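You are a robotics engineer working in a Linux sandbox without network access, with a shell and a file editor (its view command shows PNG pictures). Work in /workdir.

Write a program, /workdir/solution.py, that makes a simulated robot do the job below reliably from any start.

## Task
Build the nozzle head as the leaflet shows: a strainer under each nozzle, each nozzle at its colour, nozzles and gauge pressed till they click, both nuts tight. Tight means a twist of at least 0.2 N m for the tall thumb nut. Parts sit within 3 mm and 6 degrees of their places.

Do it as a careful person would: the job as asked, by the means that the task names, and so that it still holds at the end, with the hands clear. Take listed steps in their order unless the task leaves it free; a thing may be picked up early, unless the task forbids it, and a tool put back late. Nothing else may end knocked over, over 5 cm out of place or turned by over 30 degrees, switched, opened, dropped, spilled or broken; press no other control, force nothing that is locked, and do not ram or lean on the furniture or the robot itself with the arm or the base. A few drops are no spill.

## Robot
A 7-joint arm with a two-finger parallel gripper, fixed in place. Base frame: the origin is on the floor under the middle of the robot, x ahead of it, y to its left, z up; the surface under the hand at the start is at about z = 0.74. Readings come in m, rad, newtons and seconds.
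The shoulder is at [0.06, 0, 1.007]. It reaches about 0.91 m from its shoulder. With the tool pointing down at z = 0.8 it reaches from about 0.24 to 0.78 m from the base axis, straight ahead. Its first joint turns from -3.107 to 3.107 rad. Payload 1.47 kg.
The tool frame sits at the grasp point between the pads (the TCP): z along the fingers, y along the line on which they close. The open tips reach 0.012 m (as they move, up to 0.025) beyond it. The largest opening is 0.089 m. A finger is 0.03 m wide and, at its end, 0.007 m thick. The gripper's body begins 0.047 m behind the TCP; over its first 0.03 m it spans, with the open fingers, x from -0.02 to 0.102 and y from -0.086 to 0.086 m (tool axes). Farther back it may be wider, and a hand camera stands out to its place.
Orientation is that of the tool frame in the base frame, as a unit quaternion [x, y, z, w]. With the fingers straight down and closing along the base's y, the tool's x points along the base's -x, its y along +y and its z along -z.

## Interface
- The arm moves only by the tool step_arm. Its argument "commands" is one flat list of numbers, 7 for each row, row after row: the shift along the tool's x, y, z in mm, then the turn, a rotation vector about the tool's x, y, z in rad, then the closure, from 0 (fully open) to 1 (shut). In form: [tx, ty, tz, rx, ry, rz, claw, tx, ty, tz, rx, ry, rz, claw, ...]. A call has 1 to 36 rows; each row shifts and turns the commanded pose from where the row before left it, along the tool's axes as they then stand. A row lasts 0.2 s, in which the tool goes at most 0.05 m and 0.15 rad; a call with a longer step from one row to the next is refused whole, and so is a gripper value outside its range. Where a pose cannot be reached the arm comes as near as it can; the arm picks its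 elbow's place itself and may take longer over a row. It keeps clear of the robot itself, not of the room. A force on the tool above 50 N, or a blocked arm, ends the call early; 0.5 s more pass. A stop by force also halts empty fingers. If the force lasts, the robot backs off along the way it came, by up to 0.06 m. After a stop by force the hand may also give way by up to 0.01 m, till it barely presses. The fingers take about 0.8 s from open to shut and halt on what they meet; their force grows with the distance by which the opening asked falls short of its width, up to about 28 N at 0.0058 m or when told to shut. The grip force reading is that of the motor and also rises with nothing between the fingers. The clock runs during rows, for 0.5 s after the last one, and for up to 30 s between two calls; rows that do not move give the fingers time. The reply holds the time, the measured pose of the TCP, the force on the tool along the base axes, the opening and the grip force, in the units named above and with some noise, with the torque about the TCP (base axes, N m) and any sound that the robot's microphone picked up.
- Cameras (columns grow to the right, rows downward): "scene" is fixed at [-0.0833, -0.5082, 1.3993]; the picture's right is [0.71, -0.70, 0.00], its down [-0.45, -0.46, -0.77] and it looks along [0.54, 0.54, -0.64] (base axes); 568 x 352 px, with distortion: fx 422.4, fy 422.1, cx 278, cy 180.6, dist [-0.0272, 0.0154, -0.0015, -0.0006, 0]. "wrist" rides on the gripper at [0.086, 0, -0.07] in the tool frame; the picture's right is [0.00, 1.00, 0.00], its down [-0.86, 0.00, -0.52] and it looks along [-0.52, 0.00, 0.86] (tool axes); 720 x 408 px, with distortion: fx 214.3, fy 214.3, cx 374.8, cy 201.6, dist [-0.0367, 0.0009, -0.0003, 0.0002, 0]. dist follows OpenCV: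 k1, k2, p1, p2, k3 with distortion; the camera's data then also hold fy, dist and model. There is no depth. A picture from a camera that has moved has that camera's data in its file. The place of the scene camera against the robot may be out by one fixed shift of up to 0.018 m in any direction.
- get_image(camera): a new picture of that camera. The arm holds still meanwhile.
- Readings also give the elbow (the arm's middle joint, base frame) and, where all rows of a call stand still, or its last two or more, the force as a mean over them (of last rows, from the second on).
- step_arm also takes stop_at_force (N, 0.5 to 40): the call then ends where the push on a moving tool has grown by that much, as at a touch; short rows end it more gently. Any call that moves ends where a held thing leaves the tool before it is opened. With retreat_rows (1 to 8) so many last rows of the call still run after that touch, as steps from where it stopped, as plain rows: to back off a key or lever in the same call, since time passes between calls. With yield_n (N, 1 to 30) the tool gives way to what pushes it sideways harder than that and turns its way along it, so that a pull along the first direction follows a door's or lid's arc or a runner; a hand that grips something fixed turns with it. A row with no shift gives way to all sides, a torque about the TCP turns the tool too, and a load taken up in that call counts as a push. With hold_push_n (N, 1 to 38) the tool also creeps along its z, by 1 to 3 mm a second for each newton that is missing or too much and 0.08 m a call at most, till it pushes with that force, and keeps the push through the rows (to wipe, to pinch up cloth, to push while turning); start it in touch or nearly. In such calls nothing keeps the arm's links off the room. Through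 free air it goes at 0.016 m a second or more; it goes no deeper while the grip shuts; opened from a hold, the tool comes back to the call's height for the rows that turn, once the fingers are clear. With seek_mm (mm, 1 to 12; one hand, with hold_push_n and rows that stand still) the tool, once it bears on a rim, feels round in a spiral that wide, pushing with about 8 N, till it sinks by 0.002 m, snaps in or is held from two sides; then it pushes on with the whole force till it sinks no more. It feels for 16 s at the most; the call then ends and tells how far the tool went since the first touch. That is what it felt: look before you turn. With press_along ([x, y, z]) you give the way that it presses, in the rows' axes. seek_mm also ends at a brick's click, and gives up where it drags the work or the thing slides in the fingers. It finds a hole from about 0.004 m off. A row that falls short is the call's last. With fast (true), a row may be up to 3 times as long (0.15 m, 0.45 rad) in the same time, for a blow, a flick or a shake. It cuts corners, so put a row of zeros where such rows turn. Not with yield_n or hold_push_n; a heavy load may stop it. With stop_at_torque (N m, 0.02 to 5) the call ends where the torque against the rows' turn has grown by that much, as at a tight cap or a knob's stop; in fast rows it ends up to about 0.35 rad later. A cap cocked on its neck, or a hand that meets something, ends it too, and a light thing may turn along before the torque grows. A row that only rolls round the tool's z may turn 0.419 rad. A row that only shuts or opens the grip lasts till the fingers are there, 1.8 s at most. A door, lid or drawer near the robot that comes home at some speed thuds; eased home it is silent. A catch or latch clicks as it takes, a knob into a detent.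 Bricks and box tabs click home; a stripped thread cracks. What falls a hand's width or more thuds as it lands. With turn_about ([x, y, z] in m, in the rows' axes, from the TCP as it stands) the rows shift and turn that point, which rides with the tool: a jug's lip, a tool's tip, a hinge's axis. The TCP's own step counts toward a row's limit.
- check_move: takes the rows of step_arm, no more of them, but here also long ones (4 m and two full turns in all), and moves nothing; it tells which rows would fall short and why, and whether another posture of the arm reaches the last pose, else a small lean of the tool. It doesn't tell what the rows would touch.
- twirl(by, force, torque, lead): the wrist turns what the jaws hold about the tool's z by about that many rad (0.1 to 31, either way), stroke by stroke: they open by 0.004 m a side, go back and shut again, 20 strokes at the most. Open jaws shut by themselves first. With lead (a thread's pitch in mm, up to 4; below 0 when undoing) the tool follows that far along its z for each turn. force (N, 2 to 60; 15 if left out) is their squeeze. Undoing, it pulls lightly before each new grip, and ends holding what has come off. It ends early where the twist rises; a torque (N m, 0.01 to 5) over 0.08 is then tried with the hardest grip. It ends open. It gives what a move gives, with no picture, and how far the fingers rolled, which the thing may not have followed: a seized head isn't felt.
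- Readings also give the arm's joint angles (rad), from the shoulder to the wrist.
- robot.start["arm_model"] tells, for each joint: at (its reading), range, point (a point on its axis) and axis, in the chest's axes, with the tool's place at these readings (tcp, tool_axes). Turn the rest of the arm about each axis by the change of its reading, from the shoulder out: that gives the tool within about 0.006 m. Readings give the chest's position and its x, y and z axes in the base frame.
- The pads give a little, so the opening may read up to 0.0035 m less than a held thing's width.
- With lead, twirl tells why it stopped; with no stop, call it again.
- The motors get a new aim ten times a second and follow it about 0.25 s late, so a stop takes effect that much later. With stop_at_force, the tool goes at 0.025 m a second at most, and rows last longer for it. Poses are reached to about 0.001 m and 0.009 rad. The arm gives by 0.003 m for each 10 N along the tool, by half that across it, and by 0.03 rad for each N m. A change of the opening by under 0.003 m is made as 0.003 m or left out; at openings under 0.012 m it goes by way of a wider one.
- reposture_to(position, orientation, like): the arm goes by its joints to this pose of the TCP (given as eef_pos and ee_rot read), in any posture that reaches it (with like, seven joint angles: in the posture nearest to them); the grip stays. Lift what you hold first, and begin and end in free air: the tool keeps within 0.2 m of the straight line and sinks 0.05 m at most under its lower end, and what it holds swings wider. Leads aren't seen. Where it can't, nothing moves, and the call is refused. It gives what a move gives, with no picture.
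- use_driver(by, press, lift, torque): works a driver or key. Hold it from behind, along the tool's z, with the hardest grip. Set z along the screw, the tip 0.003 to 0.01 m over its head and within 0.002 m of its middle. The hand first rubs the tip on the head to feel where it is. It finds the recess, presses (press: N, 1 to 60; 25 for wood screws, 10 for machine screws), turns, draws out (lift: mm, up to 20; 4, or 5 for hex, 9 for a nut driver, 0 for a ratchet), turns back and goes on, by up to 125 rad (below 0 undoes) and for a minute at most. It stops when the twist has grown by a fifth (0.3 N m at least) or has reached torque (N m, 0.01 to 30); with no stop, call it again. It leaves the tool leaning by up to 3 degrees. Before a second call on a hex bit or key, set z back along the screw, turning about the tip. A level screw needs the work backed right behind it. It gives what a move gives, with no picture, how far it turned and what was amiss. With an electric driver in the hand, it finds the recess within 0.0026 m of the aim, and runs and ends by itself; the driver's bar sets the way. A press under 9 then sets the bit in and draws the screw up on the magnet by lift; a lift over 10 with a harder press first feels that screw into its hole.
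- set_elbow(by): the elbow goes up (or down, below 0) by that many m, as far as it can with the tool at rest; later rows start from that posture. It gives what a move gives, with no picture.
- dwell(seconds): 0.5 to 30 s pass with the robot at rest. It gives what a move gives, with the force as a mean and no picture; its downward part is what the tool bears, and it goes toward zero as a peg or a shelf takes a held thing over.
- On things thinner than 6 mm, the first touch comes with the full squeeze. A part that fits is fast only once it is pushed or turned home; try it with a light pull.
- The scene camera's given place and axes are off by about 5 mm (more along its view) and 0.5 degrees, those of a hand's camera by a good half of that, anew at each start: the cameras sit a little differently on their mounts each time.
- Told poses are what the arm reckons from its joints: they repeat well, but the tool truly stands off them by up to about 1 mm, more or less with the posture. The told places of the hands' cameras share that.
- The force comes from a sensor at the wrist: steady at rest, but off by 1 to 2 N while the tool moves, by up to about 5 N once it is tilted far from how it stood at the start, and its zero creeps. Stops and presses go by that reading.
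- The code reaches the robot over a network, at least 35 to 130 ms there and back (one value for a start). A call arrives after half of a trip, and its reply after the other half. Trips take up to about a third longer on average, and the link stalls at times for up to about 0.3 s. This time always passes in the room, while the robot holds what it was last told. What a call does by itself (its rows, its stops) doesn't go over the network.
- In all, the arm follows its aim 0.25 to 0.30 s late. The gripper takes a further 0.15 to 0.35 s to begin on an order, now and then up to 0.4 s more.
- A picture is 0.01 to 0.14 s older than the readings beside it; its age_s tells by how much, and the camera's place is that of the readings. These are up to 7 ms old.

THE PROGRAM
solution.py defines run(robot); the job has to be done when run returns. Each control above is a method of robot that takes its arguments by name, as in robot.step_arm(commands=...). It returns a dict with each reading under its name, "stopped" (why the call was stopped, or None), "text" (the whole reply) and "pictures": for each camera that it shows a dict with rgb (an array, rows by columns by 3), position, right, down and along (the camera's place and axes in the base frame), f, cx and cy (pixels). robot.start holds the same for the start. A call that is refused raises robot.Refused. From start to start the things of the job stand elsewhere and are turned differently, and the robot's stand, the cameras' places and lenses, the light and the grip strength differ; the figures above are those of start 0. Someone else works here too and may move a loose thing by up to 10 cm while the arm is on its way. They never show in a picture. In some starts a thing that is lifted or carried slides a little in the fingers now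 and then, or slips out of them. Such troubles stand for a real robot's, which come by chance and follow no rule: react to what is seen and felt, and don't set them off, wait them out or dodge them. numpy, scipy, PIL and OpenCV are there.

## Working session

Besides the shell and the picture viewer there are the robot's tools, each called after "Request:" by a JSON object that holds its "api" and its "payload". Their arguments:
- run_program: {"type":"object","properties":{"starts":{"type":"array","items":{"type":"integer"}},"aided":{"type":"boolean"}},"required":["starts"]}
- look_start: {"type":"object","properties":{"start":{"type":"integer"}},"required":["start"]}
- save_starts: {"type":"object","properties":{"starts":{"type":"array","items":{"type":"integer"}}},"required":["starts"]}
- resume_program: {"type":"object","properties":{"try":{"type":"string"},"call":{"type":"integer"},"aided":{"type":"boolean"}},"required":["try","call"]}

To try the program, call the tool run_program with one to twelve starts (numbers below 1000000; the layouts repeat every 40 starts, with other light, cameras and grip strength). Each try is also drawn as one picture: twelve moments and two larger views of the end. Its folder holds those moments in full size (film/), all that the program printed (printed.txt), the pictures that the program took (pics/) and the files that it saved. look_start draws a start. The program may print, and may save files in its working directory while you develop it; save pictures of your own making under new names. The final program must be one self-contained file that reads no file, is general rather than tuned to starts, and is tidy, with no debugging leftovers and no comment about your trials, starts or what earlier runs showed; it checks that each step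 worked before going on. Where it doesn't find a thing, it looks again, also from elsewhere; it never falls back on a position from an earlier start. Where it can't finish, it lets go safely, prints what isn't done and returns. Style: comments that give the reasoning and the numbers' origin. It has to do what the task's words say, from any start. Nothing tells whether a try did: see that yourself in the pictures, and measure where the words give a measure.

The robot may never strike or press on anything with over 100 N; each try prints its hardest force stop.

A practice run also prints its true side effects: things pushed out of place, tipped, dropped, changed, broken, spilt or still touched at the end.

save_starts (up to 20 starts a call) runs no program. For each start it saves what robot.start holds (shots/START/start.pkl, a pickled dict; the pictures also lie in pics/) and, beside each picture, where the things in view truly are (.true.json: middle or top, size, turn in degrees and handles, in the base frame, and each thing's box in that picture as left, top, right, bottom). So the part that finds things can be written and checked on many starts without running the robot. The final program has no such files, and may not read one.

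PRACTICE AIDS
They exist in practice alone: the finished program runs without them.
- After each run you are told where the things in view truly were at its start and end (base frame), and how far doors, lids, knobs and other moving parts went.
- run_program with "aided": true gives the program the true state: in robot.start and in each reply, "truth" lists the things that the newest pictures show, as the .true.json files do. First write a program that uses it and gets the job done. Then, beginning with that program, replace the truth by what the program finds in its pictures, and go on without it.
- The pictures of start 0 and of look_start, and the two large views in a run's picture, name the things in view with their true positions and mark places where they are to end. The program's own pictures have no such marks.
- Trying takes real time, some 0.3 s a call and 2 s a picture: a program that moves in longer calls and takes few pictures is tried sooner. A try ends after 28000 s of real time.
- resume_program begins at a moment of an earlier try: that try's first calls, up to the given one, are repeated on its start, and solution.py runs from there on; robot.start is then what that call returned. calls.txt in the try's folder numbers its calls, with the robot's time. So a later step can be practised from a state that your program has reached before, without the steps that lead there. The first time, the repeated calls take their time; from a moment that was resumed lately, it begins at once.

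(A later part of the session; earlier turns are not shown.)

```bash
cd /workdir && cat src/a_geometry.py src/b_things.py
```

```text
import itertools
import re
from dataclasses import dataclass
from functools import cached_property

import cv2
import numpy as np
from scipy.sparse.csgraph import shortest_path
from scipy.spatial.transform import Rotation

# ----------------------------------------------------------------------------------------------
# Geometry. Lengths are in mm, in the base frame's axes, from the point of the table's plane that
# lies under the shoulder. A pose is a 4x4 matrix, and most helpers also take stacks of them.
# ----------------------------------------------------------------------------------------------

ORIGIN = np.array([60.0, 0.0, 740.0])
X, Y, Z = np.eye(3)
deg = np.radians


def from_base(metres):
    return 1000.0 * np.asarray(metres) - ORIGIN


def wrap(angle):
    return (angle + np.pi) % (2 * np.pi) - np.pi


def shift(offset):
    offset = np.asarray(offset, float)
    pose = np.tile(np.eye(4), offset.shape[:-1] + (1, 1))
    pose[..., :3, 3] = offset
    return pose


def turn(axis, angle):
    """The pose that turns by the angle (or each of the angles) about a unit axis."""
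    skew = np.zeros((4, 4))
    skew[:3, :3] = np.cross(np.eye(3), axis)
    angle = np.asarray(angle, float)[..., None, None]
    return np.eye(4) + np.sin(angle) * skew + (1 - np.cos(angle)) * (skew @ skew)


def place(pose):
    return pose[..., :3, 3]


def heading(vector):
    return np.arctan2(vector[..., 1], vector[..., 0])


def is_upright(pose):
    """Whether the pose's z axis is vertical, either way up."""
    return abs(pose[2, 2]) > 0.999


def carry(pose, points):
    """Points given in a pose's own frame, as seen from outside."""
    return points @ np.swapaxes(pose[..., :3, :3], -1, -2) + pose[..., None, :3, 3]


def inverse(pose):
    return np.linalg.inv(pose)


def length(vectors):
    return np.linalg.norm(vectors, axis=-1)


def grid(*axes):
    """Every combination of the values, as one flat array for each axis."""
    return [a.ravel() for a in np.meshgrid(*axes, indexing="ij")]


def nudge(pivot, dx, dy, dyaw):
    """A slide over the table, with a turn about the vertical through the pivot."""
    slide = np.stack(np.broadcast_arrays(dx, dy, 0.0), -1)
    return shift(pivot + slide) @ turn(Z, dyaw) @ shift(-pivot)


def hand_down(azimuth, lean=0.0):
    """The tool pointing down, its camera looking toward the azimuth; a positive lean swings the
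    fingers that way too, and so brings the camera lower."""
    return turn(Z, azimuth) @ turn(Y, np.pi - np.asarray(lean))


def rod(colour, radius, z0, z1, x=0.0, sharp=True):
    """An upright cylinder. Sharp solids are exact enough for their edges to be measured."""
    return colour, (x, 0.0, (z0 + z1) / 2), (radius, radius, (z1 - z0) / 2), True, sharp


def disc(colour, radius, z, x=0.0, sharp=True):
    """A thin patch on a face, such as a hole's mouth. Of two, the smaller one shows."""
    return rod(colour, radius, z - 0.1 / radius, z + 0.1 / radius, x, sharp)


def box(colour, xs, ys, zs, sharp=True):
    low, high = np.array([xs, ys, zs], float).T
    return colour, tuple((low + high) / 2), tuple((high - low) / 2), False, sharp


class Shape:
    """A union of coloured boxes and upright cylinders, for both seeing and avoiding a thing."""

    def __init__(self, *solids):
        self.solids = solids
        self.colour, self.centre, self.half, self.round, self.sharp = map(np.array, zip(*solids))
        self.low = (self.centre - self.half).min(0)
        self.high = (self.centre + self.half).max(0)
        self.middle = (self.low + self.high) / 2
        self.radius = length(self.high - self.low) / 2
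        self.frame = np.stack(grid(*np.linspace(self.low, self.high, 3).T), 1)  # points of its bounding box

    def distance(self, points):
        """The signed distance from points in the shape's frame to its surface."""
        offset = np.abs(points[:, None] - self.centre)
        out = offset - self.half
        radial = np.hypot(offset[..., 0], offset[..., 1]) - self.half[:, 0]
        out[..., 0] = np.where(self.round, radial, out[..., 0])
        out[..., 1] = np.where(self.round, -np.inf, out[..., 1])
        return (length(np.maximum(out, 0)) + np.minimum(out.max(-1), 0)).min(1)

    def cast(self, eye, rays):
        """For rays from the eye: the solid that each meets first (or -1), and after how many
        ray lengths."""
        start = np.reshape(eye, (-1, 1, 3)) - self.centre
        rays = np.where(np.abs(rays) < 1e-9, 1e-9, rays)[:, None]
        halfway, span = -start / rays, self.half / np.abs(rays)
        enter, leave = (halfway - span).max(-1), (halfway + span).min(-1)
        flat = (rays[..., :2] ** 2).sum(-1)
        nearest = -(start * rays)[..., :2].sum(-1) / flat
        chord = nearest ** 2 - ((start[..., :2] ** 2).sum(-1) - self.half[:, 0] ** 2) / flat
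        root = np.sqrt(np.maximum(chord, 0))
        enter = np.where(self.round, np.maximum(enter, nearest - root), enter)
        leave = np.where(self.round, np.minimum(leave, nearest + root), leave)
        enter = np.where(enter < leave, enter, np.inf)
        depth = enter.min(1)
        return np.where(np.isfinite(depth), enter.argmin(1), -1), depth

    def edges(self, eye, spacing):
        """Points on the rims, side outlines and box edges of the sharp solids, with tangents."""
        points, tangents = [], []

        def line(a, b):
            count = int(length(b - a) / (2 * spacing))
            points.append(a + np.outer((np.arange(count) + 0.5) / max(count, 1), b - a))
            tangents.append(np.tile((b - a) / length(b - a), (count, 1)))

        for centre, half, is_round in zip(*(a[self.sharp] for a in (self.centre, self.half, self.round))):
            if is_round:
                angles = np.linspace(0, 2 * np.pi, int(2 * np.pi * half[0] / spacing), endpoint=False)
                spokes = turn(Z, angles)[:, :3, 0]
                for end in (1, -1) if half[2] > 0.1 else (1,):
                    points.append(centre + half[0] * spokes + end * half[2] * Z)
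                    tangents.append(np.cross(Z, spokes))
                graze = np.arccos(min(1.0, half[0] / length((eye - centre)[:2])))
                for spoke in turn(Z, heading(eye - centre) + np.array([graze, -graze]))[:, :3, 0]:
                    line(centre + half * (spoke - Z), centre + half * (spoke + Z))
            else:
                for axis, a, b in itertools.product(range(3), (1, -1), (1, -1)):
                    if np.roll([1, a, b], axis)[2] < 0 and half[2] < 0.1:
                        continue
                    line(centre + half * np.roll([-1, a, b], axis), centre + half * np.roll([1, a, b], axis))
        return np.concatenate(points), np.concatenate(tangents)

    def lowest(self, pose):
        """The height of the lowest point of a level or round shape in a pose."""
        up = pose[..., 2, 2, None]
        rims = self.centre[:, 2] * up - self.half[:, 2] * np.abs(up)
        rims = rims - self.half[:, 0] * np.sqrt(np.maximum(1 - up ** 2, 0))
        return pose[..., 2, 3] + rims.min(-1)


# ----------------------------------------------------------------------------------------------
# The things of the job. All sizes were measured in close, calibrated pictures of the hand camera.
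# ----------------------------------------------------------------------------------------------

# Steel and a dial are white where they face the lamps above; elsewhere they take on any shade.
TABLE, DARK, GREY, WHITE, RED, GREEN, BLUE, YELLOW, SHADE, ANY, STEEL, DIAL = range(12)
NOZZLE_COLOURS = {"red": RED, "green": GREEN, "blue": BLUE, "yellow": YELLOW}

# The bar's frame: on the table, midway between the ports, x toward the gauge's socket.
PORTS = (-54.0, -18.0, 18.0, 54.0)
STUDS = (-94.0, 94.0)
SOCKET = 146.0
LABEL_Y, LABEL_Z = 22.0, 29.5
BAR = Shape(
    box(DARK, (-110, 166), (-36, 36), (0, 6.3)),
    box(SHADE, (-110, 166), (-22, 22), (6.3, 41.4), sharp=False), box(GREY, (-110, 166), (-22, 22), (41.4, 41.5)),
    box(YELLOW, (-126, -110), (-8, 8), (17, 33), sharp=False),
    box(RED, (-132, -126), (-7, 7), (18, 32), sharp=False),
    rod(YELLOW, 10, 41.5, 59, SOCKET), disc(DARK, 4.7, 59, SOCKET),
    *(solid for x in PORTS for solid in (rod(GREY, 8.3, 41.5, 46.2, x, sharp=False),
                                         disc(WHITE, 8.3, 46.2, x), disc(DARK, 6.25, 46.2, x))),
    *(solid for x in STUDS for solid in (rod(ANY, 7.5, 41.5, 48, x, sharp=False),
                                         rod(ANY, 4, 48, 73, x, sharp=False))))
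PLATE = Shape(box(SHADE, (-106, 106), (-18, 18), (0, 7.9), sharp=False), box(DARK, (-106, 106), (-18, 18), (7.9, 8)),
              *(disc(SHADE, 10.75, 8, x) for x in PORTS), *(disc(ANY, 4.5, 8, x) for x in STUDS))
LEAFLET = Shape(box(WHITE, (-210, 210), (0, 3), (0, 297)))  # A3, on its lower edge
LEAFLET_LEAN = turn(X, deg(-27))
LEAFLET_BULK = Shape(box(ANY, (-213, 213), (-3, 175), (0, 300)))  # with the prop behind it
LEAFLET_OUTLINE = np.vstack([np.stack(grid(np.linspace(-216, 216, 15), [0], np.linspace(-3, 303, 11)), 1),
                             np.stack(grid(np.linspace(-216, 216, 15), [175], [88]), 1)])  # and the prop's foot

# Round parts stand on their frame's origin, the way up in which they are fitted.
STRAINER = Shape(rod(WHITE, 5.8, 0, 4.5), rod(DARK, 5.6, 4.5, 21.5), rod(WHITE, 5.8, 21.5, 26),
                 disc(DARK, 3.7, 0), disc(DARK, 3.7, 26))
# A bright mesh shows as white where it faces the lamps; against something dark, only the top shows.
STRAINER_BRIGHT = Shape(rod(WHITE, 5.8, 0, 26), *STRAINER.solids[3:])
STRAINER_TOP = Shape(rod(ANY, 5.6, 0, 21.5), STRAINER.solids[2], STRAINER.solids[4])
NUT = Shape(rod(YELLOW, 8.3, 0, 15), rod(YELLOW, 13.2, 15, 26), disc(DARK, 4.2, 26), disc(DARK, 4.2, 0))
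GAUGE = Shape(rod(YELLOW, 4, 0, 16), rod(YELLOW, 7.5, 16, 23), rod(STEEL, 20, 23, 39),
              disc(DIAL, 19.9, 39, sharp=False), disc(DIAL, 19.9, 23, sharp=False))


def nozzle_shape(colour):
    return Shape(rod(colour, 13, 0, 5.5), rod(colour, 10, 5.5, 28.5), disc(ANY, 8.5, 0),
                 rod(WHITE, 4, 28.5, 35), rod(WHITE, 2.5, 35, 41))


def dots(xs, ys):
    return np.stack(grid(xs, ys), 1).astype(float)


def ring(radius):
    return radius * turn(Z, deg(np.arange(0, 360, 45)))[:, :2, 0]


def blob(colour, z, radius, weight=1.0):
    """Marks for a patch of colour of about that radius, with none of it around."""
    return [(colour, weight, z, ring(0.6 * radius)), (colour, -weight, z, ring(1.5 * radius + 5))]


# Marks tell Chart.peaks how a thing looks from above: colour, weight, height and points in plan
# about its middle. The bar's hold with or without the plate on it.
BAR_MARKS = [(TABLE, -1, 20, dots(np.linspace(-117, 139, 8), [-20, 20])),
             (TABLE, 1, 0, dots(np.linspace(-117, 139, 6), [-48, 48])),
             (WHITE, 0.5, 40, dots([103, 113, 143], [-15, 15])),
             (YELLOW, 1, 52, dots([123, 135], [-6, 6])), (YELLOW, 0.5, 20, dots([-138, -133], [0]))]
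PLATE_MARKS = [(DARK, 1, 14, dots(np.linspace(-100, 100, 11), [-12, 12])),
               (DARK, -0.7, 14, dots(np.linspace(-100, 100, 6), [-25, 25])),
               (DARK, -0.3, 14, dots([-115, 115], [-10, 10]))]
LEAFLET_MARKS = [(TABLE, -1.5, 0, dots(np.linspace(-204, 204, 9), [5, 30, 70])),
                 (TABLE, 1, 0, dots(np.linspace(-204, 204, 9), [-6])),
                 (TABLE, 1, 0, dots([-218, 218], [5, 15, 25]))]


def resting(shape, tilt, height=0.0):
    """A thing tilted by that angle, on a surface that high, with its middle over the origin."""
    pose = turn(Y, tilt) @ shift(-shape.middle)
    return shift((height - shape.lowest(pose)) * Z) @ pose


@dataclass(eq=False)
class Thing:
    name: str
    shape: Shape
    marks: list = ()            # one set for each way in which it can show on a chart
    rests: list = ()            # the poses in which it comes to rest
    standing: tuple = ()        # how it can look when it stands, if not just like its shape
    lying: tuple = ()           # and when it lies
    reversible: bool = False    # whether its two ends are alike
    sure: float = 0.4           # the least score that counts as seen from near by
    width: float = 0.0          # between the pads
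    shank: tuple = ()           # the stretch of its axis where it is that wide
    floor: float = 1.5          # the fingers keep above this height on it while it is fitted
    slant: float = 0.0          # how far the hand may lean while it is fitted
    topple: float = -1.0        # up to this tilt it rights itself when let go on the table
    seat_z: float = 0.0         # its height on the bar once fitted
    entry: float = 0.0          # how far above that it can first touch
    block: float = 0.0          # the height of the block in which it may stand
    pose: np.ndarray = None     # where it was last seen
    seat: np.ndarray = None     # its place in the bar's frame
    offered: bool = False       # whether it has been brought down to its seat
    fumbled: bool = False       # whether the last grasp of it failed
    fitted: bool = False

    def looks(self, pose):
        return (self.standing if is_upright(pose) else self.lying) or (self.shape,)

    @property
    def is_round(self):
        return self.shape.round.all()

    @property
    def is_polished(self):
        return STEEL in self.shape.colour

    @property
    def middle(self):
        return carry(self.pose, self.shape.middle[None])[0]

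    @property
    def parking_tilts(self):
        """The tilts at which it may be let go on the table."""
        standing = np.unique(np.linspace(-self.topple, self.topple, 13)) if self.topple >= 0 else []
        lying = [np.arccos(rest[2, 2]) for rest in self.rests if not is_upright(rest)]
        return [*standing, *lying, *np.negative(lying)]

    @property
    def level(self):
        """The height of its lowest point."""
        return self.shape.lowest(self.pose)

    @property
    def spot(self):
        """The level frame on the table under its middle."""
        return shift(self.middle * (X + Y)) @ turn(Z, heading(self.pose[:3, 1]) - np.pi / 2)


def rests(shape, *tilts):
    return [resting(shape, deg(tilt)) for tilt in tilts]


# A strainer stands on the table or 8 mm up in its block, and the gauge's block holds it as high.
# The odd tilts are those at which two rims touch the table. A part topples when its middle passes
# over the rim of its foot: 24 degrees for a strainer, 27 for a nut, 35 for a nozzle, and the
# gauge on its thin stem at once; a third is kept in hand.

def new_strainer():
    marks = [blob(WHITE, 26, 5.8) + blob(TABLE, 14, 5, -0.5),                   # standing on the table
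             blob(WHITE, 34, 5.8) + [(DARK, 0.4, 16, ring(16))],                # in its block
             blob(TABLE, 6, 7, -1)]                                             # lying
    return Thing("strainer", STRAINER, marks, rests(STRAINER, 0, 90) + [resting(STRAINER, 0, 8)],
                 standing=(STRAINER, STRAINER_TOP), lying=(STRAINER, STRAINER_BRIGHT), reversible=True, sure=0.35,
                 width=11.6, shank=(0, 26), floor=15, slant=deg(36), topple=deg(16), seat_z=34, entry=12, block=16)


def new_nozzle(name):
    shape = nozzle_shape(NOZZLE_COLOURS[name])
    return Thing(name + " nozzle", shape, [blob(NOZZLE_COLOURS[name], 14, 11)], rests(shape, 0, 97), sure=0.5,
                 width=20, shank=(5.5, 28.5), topple=deg(23), seat_z=42.3, entry=18)


def new_plate():
    return Thing("keeper plate", PLATE, [PLATE_MARKS], [resting(PLATE, 0, 12), resting(PLATE, 0)], sure=0.25,
                 width=36, shank=(0, 8), floor=-3, slant=deg(11), topple=0.0, seat_z=48, entry=26)


def new_nut():
    return Thing("thumb nut", NUT, [blob(YELLOW, 20, 13)], rests(NUT, 0, 73, 90, 180), sure=0.5,
                 width=26.4, shank=(15, 26), floor=16.5, topple=deg(18), seat_z=56, entry=17)


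def new_gauge():
    return Thing("gauge", GAUGE, [blob(WHITE, 40, 18), blob(WHITE, 26, 14)],
                 rests(GAUGE, 0, 55.5, 90, 180) + [resting(GAUGE, 0, 8)], sure=0.4,
                 width=40, shank=(23, 39), slant=deg(59), seat_z=46, entry=13, block=22)
```

```bash
cd /workdir && cat src/c_vision.py src/d_arm.py
```

```text
# ----------------------------------------------------------------------------------------------
# Seeing
# ----------------------------------------------------------------------------------------------

# Typical RGB against the table's, where there is one. Only the direction of the change across an
# edge is used.
SWATCHES = np.array([(1, 1, 1), (0.25, 0.28, 0.38), (0.95, 1.05, 1.35), (1.3, 1.4, 1.7), (1.1, 0.3, 0.3),
                     (0.25, 0.7, 0.45), (0.2, 0.5, 1.2), (1.2, 0.95, 0.35), (0.15, 0.1, 0.03), *[(np.nan,) * 3] * 3])


def tone_of(rgb):
    """For each pixel: log(R/G), log(B/G) and its log brightness."""
    logs = np.log(rgb.astype(np.float32) + 4)  # the 4 keeps grain in the blacks from looking coloured
    return np.stack([logs[..., 0] - logs[..., 1], logs[..., 2] - logs[..., 1], logs.mean(-1)], -1)


def ramp(values, zero, one):
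    return np.clip((values - zero) / (one - zero), 0, 1)


def colours_of(red, blue, light):
    """How much each pixel is of each colour, from 0 to 1. The three parts of the tone come less
    the table's, which takes out the camera's cast and exposure. The ramps span the gaps between
    the tones that the parts show, lit and shaded. Brass pales where it is brightly lit."""
    lit = ramp(light, -2.4, -1.9)
    white = ramp(light + 2 * blue, 0.05, 0.35) * ramp(blue, -0.02, 0.05) * ramp(np.abs(red), 0.3, 0.2)
    return {TABLE: (ramp(np.abs(red - 0.01), 0.10, 0.05) * ramp(np.abs(blue + 0.04), 0.14, 0.09)
                    * ramp(np.abs(light + 0.2), 0.7, 0.45)),
            DARK: ramp(light, -0.25, -0.85),
            WHITE: white,
            RED: ramp(red, 0.4, 0.7) * ramp(blue, -1.4, -1.0) * lit,
            GREEN: ramp(red, -0.25, -0.45) * ramp(blue, 0.25, 0.1) * lit,
            BLUE: ramp(blue, 0.33, 0.5) * ramp(red, -0.1, -0.25) * lit,
            YELLOW: (ramp(0.5 * light - blue, 0.17, 0.33) * ramp(blue, -0.04, -0.12)
                     * ramp(np.abs(red - 0.15), 0.35, 0.25))}


def sample(image, pixels):
    """The image at any array of pixel positions; 0 outside it."""
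    flat = np.clip(pixels, -9, 9999).astype(np.float32).reshape(-1, pixels.shape[-2], 2)
    values = cv2.remap(image, flat, None, cv2.INTER_LINEAR)
    return values.reshape(pixels.shape[:-1] + image.shape[2:]).astype(np.float32)


class Camera:
    """What all pictures of the hand camera share: its true seat on the mount, and the table's hue."""

    def __init__(self):
        self.mount, self.table_hue, self.table_light = np.eye(4), None, None

    def learn_table(self, views):
        """The table is the yellowest of the large areas: start among the pixels with least blue
        and move to the nearest peak of hues."""
        tones = np.concatenate([tone_of(view.rgb[::4, ::4])[view.clear[::4, ::4] > 0] for view in views])
        hues = tones[tones[:, 2] > 4.3, :2]
        self.table_hue = np.median(hues[hues[:, 1] < np.percentile(hues[:, 1], 25)], 0)
        for _ in range(10):
            self.table_hue = hues[length(hues - self.table_hue) < 0.05].mean(0)
        self.table_light = np.median(tones[length(tones[:, :2] - self.table_hue) < 0.04, 2])


class View:
    """One picture, undistorted and split into colours. `blind` holds spheres that block the view."""

    def __init__(self, camera, picture, blind):
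        self.camera = camera
        self.lens = np.array([[picture["f"], 0, picture["cx"]], [0, picture["fy"], picture["cy"]], [0, 0, 1.0]])
        self.told = shift(from_base(picture["position"]))
        self.told[:3, :3] = np.array([picture["right"], picture["down"], picture["along"]]).T
        height, width = picture["rgb"].shape[:2]
        maps = cv2.initUndistortRectifyMap(self.lens, np.array(picture["dist"]), None, self.lens,
                                           (width, height), cv2.CV_32FC1)
        self.rgb = cv2.remap(picture["rgb"], *maps, cv2.INTER_CUBIC)

        self.clear = np.zeros((height, width), np.uint8)
        self.clear[2:int(0.85 * height), 2:-2] = 255  # the gripper's body fills the last rows
        for *centre, radius in blind[carry(inverse(self.pose), blind[:, :3])[:, 2] > 15]:
            self.hide(centre + (radius + 2.5) * BALL)

    @cached_property
    def colours(self):
        """The share of each colour in each pixel. The exposure is read off the table."""
        camera, tone = self.camera, tone_of(self.rgb)
        tone[..., :2] -= camera.table_hue
        on_table = (length(tone[..., :2]) < 0.04) & (np.abs(tone[..., 2] - camera.table_light) < 0.5)
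        tone[..., 2] -= np.median(tone[on_table, 2]) if on_table.mean() > 0.05 else camera.table_light
        return {colour: (255 * share).astype(np.uint8) for colour, share in colours_of(*cv2.split(tone)).items()}

    @property
    def pose(self):
        return self.told @ self.camera.mount

    def project(self, points, mount=None):
        local = carry(inverse(self.pose if mount is None else self.told @ mount), points) @ self.lens.T
        return local[..., :2] / np.maximum(local[..., 2:], 1e-3)

    def hide(self, points):
        """Rules out the pixels that a convex body with these points covers."""
        ahead = points[carry(inverse(self.pose), points)[:, 2] > 12]
        if len(ahead) > 2:
            cv2.fillConvexPoly(self.clear, cv2.convexHull(self.project(ahead).astype(np.int32)), 0)

    def sees(self, points):
        return sample(self.clear, self.project(points)) / 255

    def edges(self, shape, pose, reach):
        """Looks for the shape's visible colour edges within `reach` pixels of where they should be.
        Gives the shape's points, the picture's normals and pixels for them, and weights."""
        eye = place(inverse(pose) @ self.pose)
        points, tangents = shape.edges(eye, 1.5)
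        across = np.cross(points - eye, tangents)
        across *= 0.5 / length(across)[:, None]
        before, after = (shape.cast(eye, points + side * across - eye)[0] for side in (-1, 1))
        colour = np.append(shape.colour, TABLE)
        keep = (colour[before] != colour[after]) & (colour[before] != ANY) & (colour[after] != ANY)
        keep &= shape.cast(eye, points - eye)[1] > 1 - 1.0 / length(points - eye)
        keep &= self.sees(carry(pose, points)) > 0.99
        if keep.sum() < 2:
            return np.zeros((0, 3)), np.zeros((0, 2)), np.zeros((0, 2)), np.zeros(0)
        points, tangents, across = points[keep], tangents[keep], across[keep]
        change = SWATCHES[colour[after[keep]]] - SWATCHES[colour[before[keep]]]

        pixels = self.project(carry(pose, points))
        along = self.project(carry(pose, points + 0.1 * tangents)) - pixels
        along /= length(along)[:, None] + 1e-9
        normals = along[:, ::-1] * [1, -1]
        normals *= np.sign(((self.project(carry(pose, points + across)) - pixels) * normals).sum(1))[:, None]
        steps = np.arange(-reach - 1, reach + 1.01, 0.5)
        line = pixels[:, None] + steps[:, None] * normals[:, None]
        profile = sum(sample(self.rgb, line + k * along[:, None]) for k in (-1, 0, 1)) / 3
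        rise = profile[:, 2:] - profile[:, :-2]
        slope = (rise * (change / length(change)[:, None])[:, None]).sum(2)
        slope = np.where(np.isnan(slope), length(rise), slope)
        left, middle, right, steps = slope[:, :-2], slope[:, 1:-1], slope[:, 2:], steps[2:-2]
        peaks = np.where((middle >= left) & (middle > right), middle, 0)
        best = np.arange(len(points)), (peaks * np.exp(-0.5 * (steps / reach) ** 2)).argmax(1)
        bend = np.minimum(left[best] - 2 * middle[best] + right[best], -1e-6)
        offsets = steps[best[1]] + np.clip(0.25 * (left[best] - right[best]) / bend, -0.5, 0.5)
        # Grain alone gives slopes of a few grey levels a pixel; a clean edge gives 30 and more.
        return points, normals, pixels + offsets[:, None] * normals, np.clip((peaks[best] - 6) / 24, 0, 1)


BALL = np.array([d / length(np.array(d)) for d in itertools.product((-1, 0, 1), repeat=3) if any(d)])


def refine(shape, pose, views, calibrate=False, reaches=(4, 3, 2, 1.5, 1.5)):
    """Slides and turns a thing on the table until its edges lie on those in the pictures (robust
    Gauss-Newton). With calibrate, the camera's seat is fitted too. Gives a score and the pose.
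    The score is the share of the edges that were found within a pixel, taken in the direction in
    which it is least: a long thing that is slid along itself still matches most of its edges."""
    camera, pivot = views[0].camera, carry(pose, shape.middle[None])[0]
    spread = np.array([5, 5, max(0.05, 5 / shape.radius)] + ([4, 4, 4, 0.01, 0.01, 0.01] if calibrate else []))
    first_mount, values = camera.mount, np.zeros(len(spread))

    def unpack(values):
        seat = np.eye(4)
        if calibrate:
            seat[:3, 3], seat[:3, :3] = values[3:6], Rotation.from_rotvec(values[6:]).as_matrix()
        return nudge(pivot, *values[:3]) @ pose, first_mount @ seat

    def misses(values):
        moved, mount = unpack(values)
        return np.concatenate([((view.project(carry(moved, points), mount) - pixels) * normals).sum(1)
                               for view, (points, normals, pixels, _) in zip(views, marks)])

    for reach in reaches:
        marks = [view.edges(shape, unpack(values)[0], reach) for view in views]
        strength, miss = np.concatenate([mark[3] for mark in marks]), misses(values)
        rates = np.array([(misses(values + 0.01 * unit) - miss) / 0.01 for unit in np.diag(spread)]).T
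        step = np.zeros(len(spread))
        for softness in reach * np.array([2, 1, 0.5, 0.3, 0.3, 0.3, 0.3]):
            weights = strength / (1 + ((miss + rates @ step) / softness) ** 2) ** 2
            step = np.linalg.solve((rates.T * weights) @ rates + np.eye(len(spread)),
                                   -(rates.T * weights) @ miss - values / spread)
        values = values + step * spread
        camera.mount = unpack(values)[1]
    found = (strength > 0.2) & (np.abs(misses(values)) < 1)
    moves = rates[:, :2 if shape.round.all() else 3]
    # The 250 stands for about ten more edges that were not found, so that a few prove nothing.
    shares = np.linalg.solve(moves.T @ moves + 250 * np.eye(moves.shape[1]), (moves.T * found) @ moves)
    return np.linalg.eigvals(shares).real.min(), unpack(values)[0]


def template(shape, eye, up):
    """How a round part stands out, seen from the eye: points in its frame and, for each colour,
    weights that are positive on its solids of that colour and negative just around them."""
    sight = shape.middle - eye
    across = np.cross(sight, Z + 1e-4 * X)
    axes = np.array([across, np.cross(across, sight)])
    axes /= length(axes)[:, None]
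    half = np.abs((shape.frame - shape.middle) @ axes.T).max(0) + 3
    spacing = np.sqrt(half.prod() * 4 / 1100)
    u, v = (np.arange(-h, h, spacing) for h in half)
    points = shape.middle + np.stack(grid(u, v), 1) @ axes
    solid, depth = shape.cast(eye, points - eye)
    colour = np.append(shape.colour, TABLE)[solid]
    shiny = colour >= STEEL
    if shiny.any():
        hits = eye + (points[shiny] - eye) * depth[shiny, None]
        colour[shiny] = np.where(shape.distance(hits + up) > 0.4, WHITE, ANY)
    solid[colour == ANY] = -1
    weights, total = {}, 1e-6
    for index in np.unique(solid[solid >= 0]):
        inside = solid == index
        own = colour[inside][0]
        near = cv2.dilate(inside.reshape(len(u), -1).astype(np.uint8), np.ones((5, 5), np.uint8)).ravel() > 0
        around = near & (colour != own) & (colour != ANY)
        # By the root of the area, so that a tip or a hole still has a say beside a large body.
        say = np.sqrt(inside.sum())
        weights[own] = weights.get(own, 0) + say * (inside / inside.sum() - around / max(around.sum(), 1))
        total += say
    return points, {colour: w / total for colour, w in weights.items()}


def likeness(shape, pose, view, moves):
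    """How well the picture shows the part in its pose, after each of some small moves; 1 at best."""
    points, weights = template(shape, place(inverse(pose) @ view.pose), pose[2, :3])
    pixels = view.project(carry(moves @ pose, points))
    return sum((sample(view.colours[colour], pixels) @ w for colour, w in weights.items()), np.zeros(len(moves))) / 255


def align(part, pose, views, steps, rise=False):
    """Climbs to the best mean likeness by sliding the part, turning it if it lies and, with rise,
    raising or lowering it. Of three views the worst is left out, as something may be in the way."""
    shape, score = part.shape, 0.0
    for step in steps:
        spread = step * np.array([-1, 0, 1])
        dx, dy, dz, dyaw = grid(spread, spread, spread if rise else [0],
                                [0] if is_upright(pose) else spread / shape.radius)
        moves = shift(np.outer(dz, Z)) @ nudge(carry(pose, shape.middle[None])[0], dx, dy, dyaw)
        scores = np.array([[likeness(look, pose, view, moves) for view in views] for look in part.looks(pose)])
        scores = np.sort(scores, 1)[:, int(len(views) == 3):].mean(1).max(0)
        score, pose = scores.max(), moves[scores.argmax()] @ pose
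    return score, pose


def settle(part, pose, views, rise=False):
    """The score and pose of a round part that should show within a few mm of that pose. Colours
    alone tell little about polished steel, so there the edges have half the say."""
    score, pose = align(part, pose, views, (2, 2, 1, 1, 0.5, 0.5, 0.25), rise)
    if part.is_polished:
        share, pose = refine(part.shape, pose, views)
        score = (score + share) / 2
    return score, pose


def best_views(views, points, count):
    """The nearest views that show these points well."""
    shares = np.array([view.sees(points).mean() for view in views])
    costs = np.array([length(place(view.pose) - points.mean(0)) for view in views]) / (shares + 1e-3) ** 3
    return [views[k] for k in np.argsort(costs)[:count] if shares[k] > 0.1 and costs[k] < 4 * costs.min()]


def best_of(finds):
    return max(finds, key=lambda find: find[0])


def recognise(thing, guess, views):
    """The best account of the pictures near a guess, over all the ways in which the thing can
    rest: a score and a pose. The guess is a level frame under the thing's middle. If it lies above
    the table, the height is fitted too, and that freedom costs some of the score."""
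    shape, views = thing.shape, best_views(views, carry(guess @ thing.rests[0], thing.shape.frame), 3 + thing.is_polished)
    if not views:
        return 0.0, guess @ thing.rests[0]
    if not thing.is_round:
        return best_of(refine(shape, guess @ rest, views, reaches=(8, 6, 4, 3, 2, 1.5)) for rest in thing.rests)
    finals, raised, strides = [], guess[2, 3] > 1, shape.radius / np.array([4, 4, 4, 8, 12])
    for rest in thing.rests:
        yaws = [0.0] if is_upright(rest) else deg(np.arange(0, 180 if thing.reversible else 360, 30))
        tries = sorted((align(thing, guess @ turn(Z, yaw) @ rest, views, strides) for yaw in yaws),
                       key=lambda find: -find[0])
        finals += [settle(thing, pose, views, raised) for _, pose in tries[:2]]
    score, pose = best_of(finals)
    return score - 0.1 * raised, pose


def follow(thing, pose, view):
    """The score and pose of a thing that should show within a few mm of that pose."""
    if thing.is_round and not thing.is_polished:
        return settle(thing, pose, [view])
    return refine(thing.shape, pose, [view])


def read_labels(bar, views):
    """The colours of the labels on the bar's flank, port by port, or None if they are in doubt."""
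    votes = np.zeros((len(PORTS), len(NOZZLE_COLOURS)))
    for view, side in itertools.product(views, (-1, 1)):
        eye = place(inverse(bar.pose) @ view.pose)
        for port, x in enumerate(PORTS):
            if side * eye[1] - LABEL_Y > 0.15 * length(eye - x * X):
                patch = np.stack(grid(x + np.arange(-10, 11, 2), [side * LABEL_Y], LABEL_Z + np.arange(-3, 4)), 1)
                points = carry(bar.pose, patch)
                votes[port] += [(sample(view.colours[colour], view.project(points)) * view.sees(points)).mean() / 255
                                for colour in NOZZLE_COLOURS.values()]
    orders = sorted(itertools.permutations(range(len(PORTS))), key=lambda order: -np.trace(votes[:, order]))
    best, next_best = (np.trace(votes[:, order]) for order in orders[:2])
    return [list(NOZZLE_COLOURS)[k] for k in orders[0]] if best - next_best > 0.3 + 0.1 * best else None


class Chart:
    """Pictures laid over each other on level planes. What truly lies in a plane falls on the same
    cell in all of them; the rest is smeared."""
    CELL = 2.5
    LOW, HIGH = np.array([-300.0, -750.0]), np.array([950.0, 950.0])
    SIZE = tuple(((HIGH - LOW) / CELL).astype(int))

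    def __init__(self, views):
        self.views, self.layers = views, {}

    @classmethod
    def spots(cls, rows, columns):
        return np.stack([cls.LOW[0] + cls.CELL * columns, cls.LOW[1] + cls.CELL * rows, 0.0 * rows], -1)

    @classmethod
    def cells(cls, points):
        return (points[..., :2] - cls.LOW) / cls.CELL

    @classmethod
    def warp(cls, view, image, z):
        plane = np.array([[cls.CELL, 0, cls.LOW[0]], [0, cls.CELL, cls.LOW[1]], [0, 0, z], [0, 0, 1]])
        to_pixel = view.lens @ inverse(view.pose)[:3] @ plane
        warped = cv2.warpPerspective(image, to_pixel, cls.SIZE, flags=cv2.INTER_LINEAR | cv2.WARP_INVERSE_MAP)
        return warped.astype(np.float32) / 255

    @classmethod
    def nearness(cls, view):
        """How much a view has to say about each cell: most under the camera, nothing behind it."""
        x, y = (cls.LOW[k] + cls.CELL * np.arange(cls.SIZE[k], dtype=np.float32) - view.pose[k, 3] for k in (0, 1))
        x, y, height = x[None].astype(np.float32), y[:, None].astype(np.float32), float(view.pose[2, 3])
        a, b, c = view.pose[:3, 2].tolist()
        return (a * x + b * y > c * height) * (200 ** 2 / (x * x + y * y + height ** 2)) ** 2

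    def layer(self, colour, z):
        if (colour, z) not in self.layers:
            total, weight = 0.0, 1e-4
            for view in self.views:
                say = self.warp(view, view.clear, z) * self.nearness(view)
                total, weight = total + say * self.warp(view, view.colours[colour], z), weight + say
            self.layers[colour, z] = total / weight
        return self.layers[colour, z]

    def peaks(self, marks, floor, allowed, count, apart, yaws):
        """The best of the allowed places for a thing with these marks, as level frames on a floor
        of that height."""
        best, best_yaw = np.full(self.SIZE[::-1], -9, np.float32), np.zeros(self.SIZE[::-1])
        pad = int(max(length(points).max() for *_, points in marks) / self.CELL) + 2
        padded = [np.pad(cv2.blur(self.layer(colour, floor + z), (3, 3)), pad) * (weight / len(points))
                  for colour, weight, z, points in marks]
        for yaw in yaws:
            score = np.zeros_like(best)
            for layer, (*_, points) in zip(padded, marks):
                for i, j in pad + np.round(points @ turn(Z, yaw)[:2, :2].T / self.CELL).astype(int):
                    score += layer[j:j + self.SIZE[1], i:i + self.SIZE[0]]
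            best_yaw[score > best] = yaw
            best = np.maximum(best, score)
        best[~allowed], found = -9, []
        while len(found) < count and best.max() > 0.1:
            row, column = np.unravel_index(best.argmax(), best.shape)
            found.append(shift(self.spots(row, column) + floor * Z) @ turn(Z, best_yaw[row, column]))
            cv2.circle(best, (int(column), int(row)), int(apart / self.CELL), -9, -1)
        return found


# ----------------------------------------------------------------------------------------------
# The arm
# ----------------------------------------------------------------------------------------------

FULL_GAP = 88.8
CAMERA = np.array([86.0, 0.0, -70.0])


class Trouble(Exception):
    """A step did not work out; the caller looks again and tries anew, or gives up."""


class Missing(Exception):
    """The job cannot be finished."""


def tip_reach(gap):
    """How far the fingertips stand beyond the TCP; they swing on links (read off the hand camera)."""
    return np.interp(gap, [0, 13, 26, 44, 62, 88.8], [24.6, 25.2, 25.1, 23.7, 20.2, 12.3])


def hand_spheres(gap):
    """The hand as rows of x, y, z and radius in the tool frame: the data sheet's sizes, and the
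    camera, its stalk and the box opposite as the scene camera shows them."""
    tip, pad = tip_reach(gap), gap / 2
    spheres = [(92, 0, -81, 21), (60, 0, -110, 12), (-45, 0, -112, 22), (-45, 0, -140, 22),
               (0, 0, -135, 42), (0, 0, -180, 45), (0, 0, -220, 48)]
    for side in (1, -1):
        spheres += [(x, side * (pad + y), tip, 0) for x in (-15, 15) for y in (0, 7)]
        spheres += [(x, side * (pad + 3.5), tip - z, 3.5) for x in (-11.5, -4, 4, 11.5) for z in (3.5, 12)]
        spheres += [(x, side * (pad + 5.5), tip - z, 5.5) for x in (-9.5, 0, 9.5) for z in (23, 33)]
        spheres += [(x, side * (pad + 9), tip - 46, 9) for x in (-7, 7)]
        spheres += [(0, side * (pad + 17), tip - 63, 15), (0, side * (45 + pad / 2), -64, 18),
                    (0, side * 12, -68, 22), (0, side * 35, -68, 22), (0, side * 18, -100, 33)]
    return np.array(spheres, float)


def thing_spheres(shape, pose):
    """Spheres along a thing's longest side that roughly cover it."""
    size = shape.high - shape.low
    radius = np.sort(size)[1] / 2
    along = np.linspace(-1, 1, int(size.max() / radius) + 1) * (size.max() / 2 - 0.7 * radius)
    centres = shape.middle + np.outer(along, np.eye(3)[size.argmax()])
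    return np.c_[carry(pose, centres), np.full(len(along), 1.1 * radius)]


class Kinematics:
    """The arm's model from robot.start, for stacks of postures."""

    def __init__(self, start):
        model, chest = start["arm_model"], np.array(start["chest axes"]).T
        base = np.array(start["chest position"])
        self.zero = np.array(model["at"])
        self.limits = np.array(model["range"])
        self.points = from_base(np.array(model["point"]) @ chest.T + base)
        self.axes = np.array(model["axis"]) @ chest.T
        self.axes /= length(self.axes)[:, None]
        self.tool = shift(from_base(chest @ model["tcp"] + base))
        self.tool[:3, :3] = Rotation.from_matrix(chest @ np.array(model["tool_axes"]).T).as_matrix()

    def forward(self, joints):
        """The tool's poses, and a point on each joint's axis with that axis."""
        link, points, axes = np.tile(np.eye(4), (len(joints), 1, 1)), [], []
        for point, axis, angle in zip(self.points, self.axes, (joints - self.zero).T):
            points.append(link[:, :3, :3] @ point + place(link))
            axes.append(link[:, :3, :3] @ axis)
            link = link @ shift(point) @ turn(axis, angle) @ shift(-point)
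        return link @ self.tool, np.stack(points, 1), np.stack(axes, 1)

    def solve(self, poses):
        """Postures with the elbow straight up (third joint at 0), and which of them are sound."""
        bearing = heading(place(poses))
        joints = np.tile([0.0, 0.3, 0.0, 1.9, 0.0, 1.0, 0.0], (len(poses), 1))
        joints[:, 0] = bearing
        joints[:, 6] = wrap(bearing - heading(poses[:, :3, 1]) - np.pi / 2)
        lever = 300.0  # mm of miss that count as much as one radian
        for _ in range(25):
            tool, points, axes = self.forward(joints)
            twist = Rotation.from_matrix(poses[:, :3, :3] @ np.swapaxes(tool[:, :3, :3], 1, 2)).as_rotvec()
            miss = np.hstack([(place(poses) - place(tool)) / lever, twist])
            if length(miss).max() < 1e-4:
                break
            rates = np.concatenate([np.cross(axes, place(tool)[:, None] - points) / lever, axes], 2)
            rates[:, 2] = 0
            normal = np.swapaxes(rates, 1, 2) @ rates + 1e-3 * np.eye(6)
            step = (rates @ np.linalg.solve(normal, miss[..., None]))[..., 0]
            joints += step / np.maximum(1, np.abs(step).max(1, keepdims=True) / 0.4)
        joints[:, 6] = wrap(joints[:, 6])
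        # Near a stop of the roll, a stretched elbow or a straight wrist, the arm swings its elbow
        # about on its own, so such postures are left out.
        low, high = self.limits.T + [[0.03], [-0.03]]
        low[[3, 4, 5, 6]], high[[4, 6]] = (0.55, -1.9, 0.25, -2.8), (1.9, 2.8)
        return joints, (length(miss) < 1e-3) & ((joints > low) & (joints < high)).all(1)


class Arm:
    """The robot's controls in this file's units. Rows are relative to the commanded pose, which
    is therefore tracked as `aim`, beside the measured `pose`."""

    def __init__(self, robot):
        self.robot = robot
        self.kinematics = Kinematics(robot.start)
        self.closure, self.snapped = 0.0, False
        self.read(robot.start)
        self.aim = self.pose

    def read(self, reply):
        self.pose = shift(from_base(reply["eef_pos"]))
        self.pose[:3, :3] = Rotation.from_quat(reply["ee_rot"]).as_matrix()
        self.joints = np.array(reply["joint angles"])
        self.gap = 1000.0 * reply["finger_gap"]
        self.snapped |= bool(re.search(r"heard:.*(snap|click)", reply["text"]))
        return reply

    def call(self, control, **arguments):
        try:
            return self.read(getattr(self.robot, control)(**arguments))
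        except self.robot.Refused as refusal:
            raise Trouble(f"the arm refused a move ({refusal})") from None

    def rows(self, moves, **options):
        commands = [float(value) for move in moves for value in (*move, self.closure)]
        reply = self.call("step_arm", commands=commands, **options)
        self.aim = shift(place(self.pose) - place(self.aim)) @ self.aim
        return reply

    def slide(self, offset, yaw=0.0, touch=None, step=15.0):
        """A straight move, with a turn about the vertical. With touch (N) it ends on contact.
        Says whether it was cut short."""
        count = int(np.clip(np.ceil(max(length(offset) / step, abs(yaw) / 0.1)), 1, 36))
        shares = np.linspace(0, 1, count + 1)
        poses = shift(np.outer(shares, offset)) @ nudge(place(self.aim), 0, 0, yaw * shares) @ self.aim
        steps = inverse(poses[:-1]) @ poses[1:]
        moves = np.hstack([place(steps), Rotation.from_matrix(steps[:, :3, :3]).as_rotvec()])
        self.aim = poses[-1]
        return bool(self.rows(moves, **({"stop_at_force": touch} if touch else {}))["stopped"])

    def slide_to(self, pose, **options):
        """Goes by the measured pose, which takes out the arm's standing error."""
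        yaw = wrap(heading(pose[:3, 1]) - heading(self.pose[:3, 1]))
        return self.slide(place(pose) - place(self.pose), yaw, **options)

    def push_down(self, force, seconds, **options):
        down = self.aim[:3, :3].T @ -Z
        return self.rows([np.zeros(6)] * int(5 * seconds), hold_push_n=force,
                         press_along=down.tolist(), **options)

    def open_to(self, gap):
        closure = float(np.clip(1 - gap / FULL_GAP, 0, 1))
        if abs(closure - self.closure) > 0.01:
            self.closure = closure
            self.rows([np.zeros(6)])

    def twirl(self, **options):
        reply = self.call("twirl", **options)
        self.aim, self.closure = self.pose, float(np.clip(1 - self.gap / FULL_GAP, 0, 1))
        return reply

    def swing(self, joints, pose, hop=1.0):
        """A move by the joints. Long ones are refused, so they go in hops of so many radians (more
        for the roll), and in shorter ones after a refusal."""
        hops = int(np.ceil((np.abs(joints - self.joints) / [1, 1, 1, 1, 1, 1, 1.7]).max() / hop + 1e-6))
        postures = np.linspace(self.joints, joints, hops + 1)[1:]
        for posture, target in zip(postures, [*self.kinematics.forward(postures)[0][:-1], pose]):
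            try:
                reply = self.call("reposture_to", position=((place(target) + ORIGIN) / 1000).tolist(),
                                  orientation=Rotation.from_matrix(target[:3, :3]).as_quat().tolist(),
                                  like=posture.tolist())
            except Trouble:
                if hop < 0.3:
                    raise
                return self.swing(joints, pose, hop / 2)
            self.aim = target
            if reply["stopped"] or length(place(self.pose) - place(target)) > 4:
                self.aim = self.pose
                raise Trouble("a move was cut short")
```

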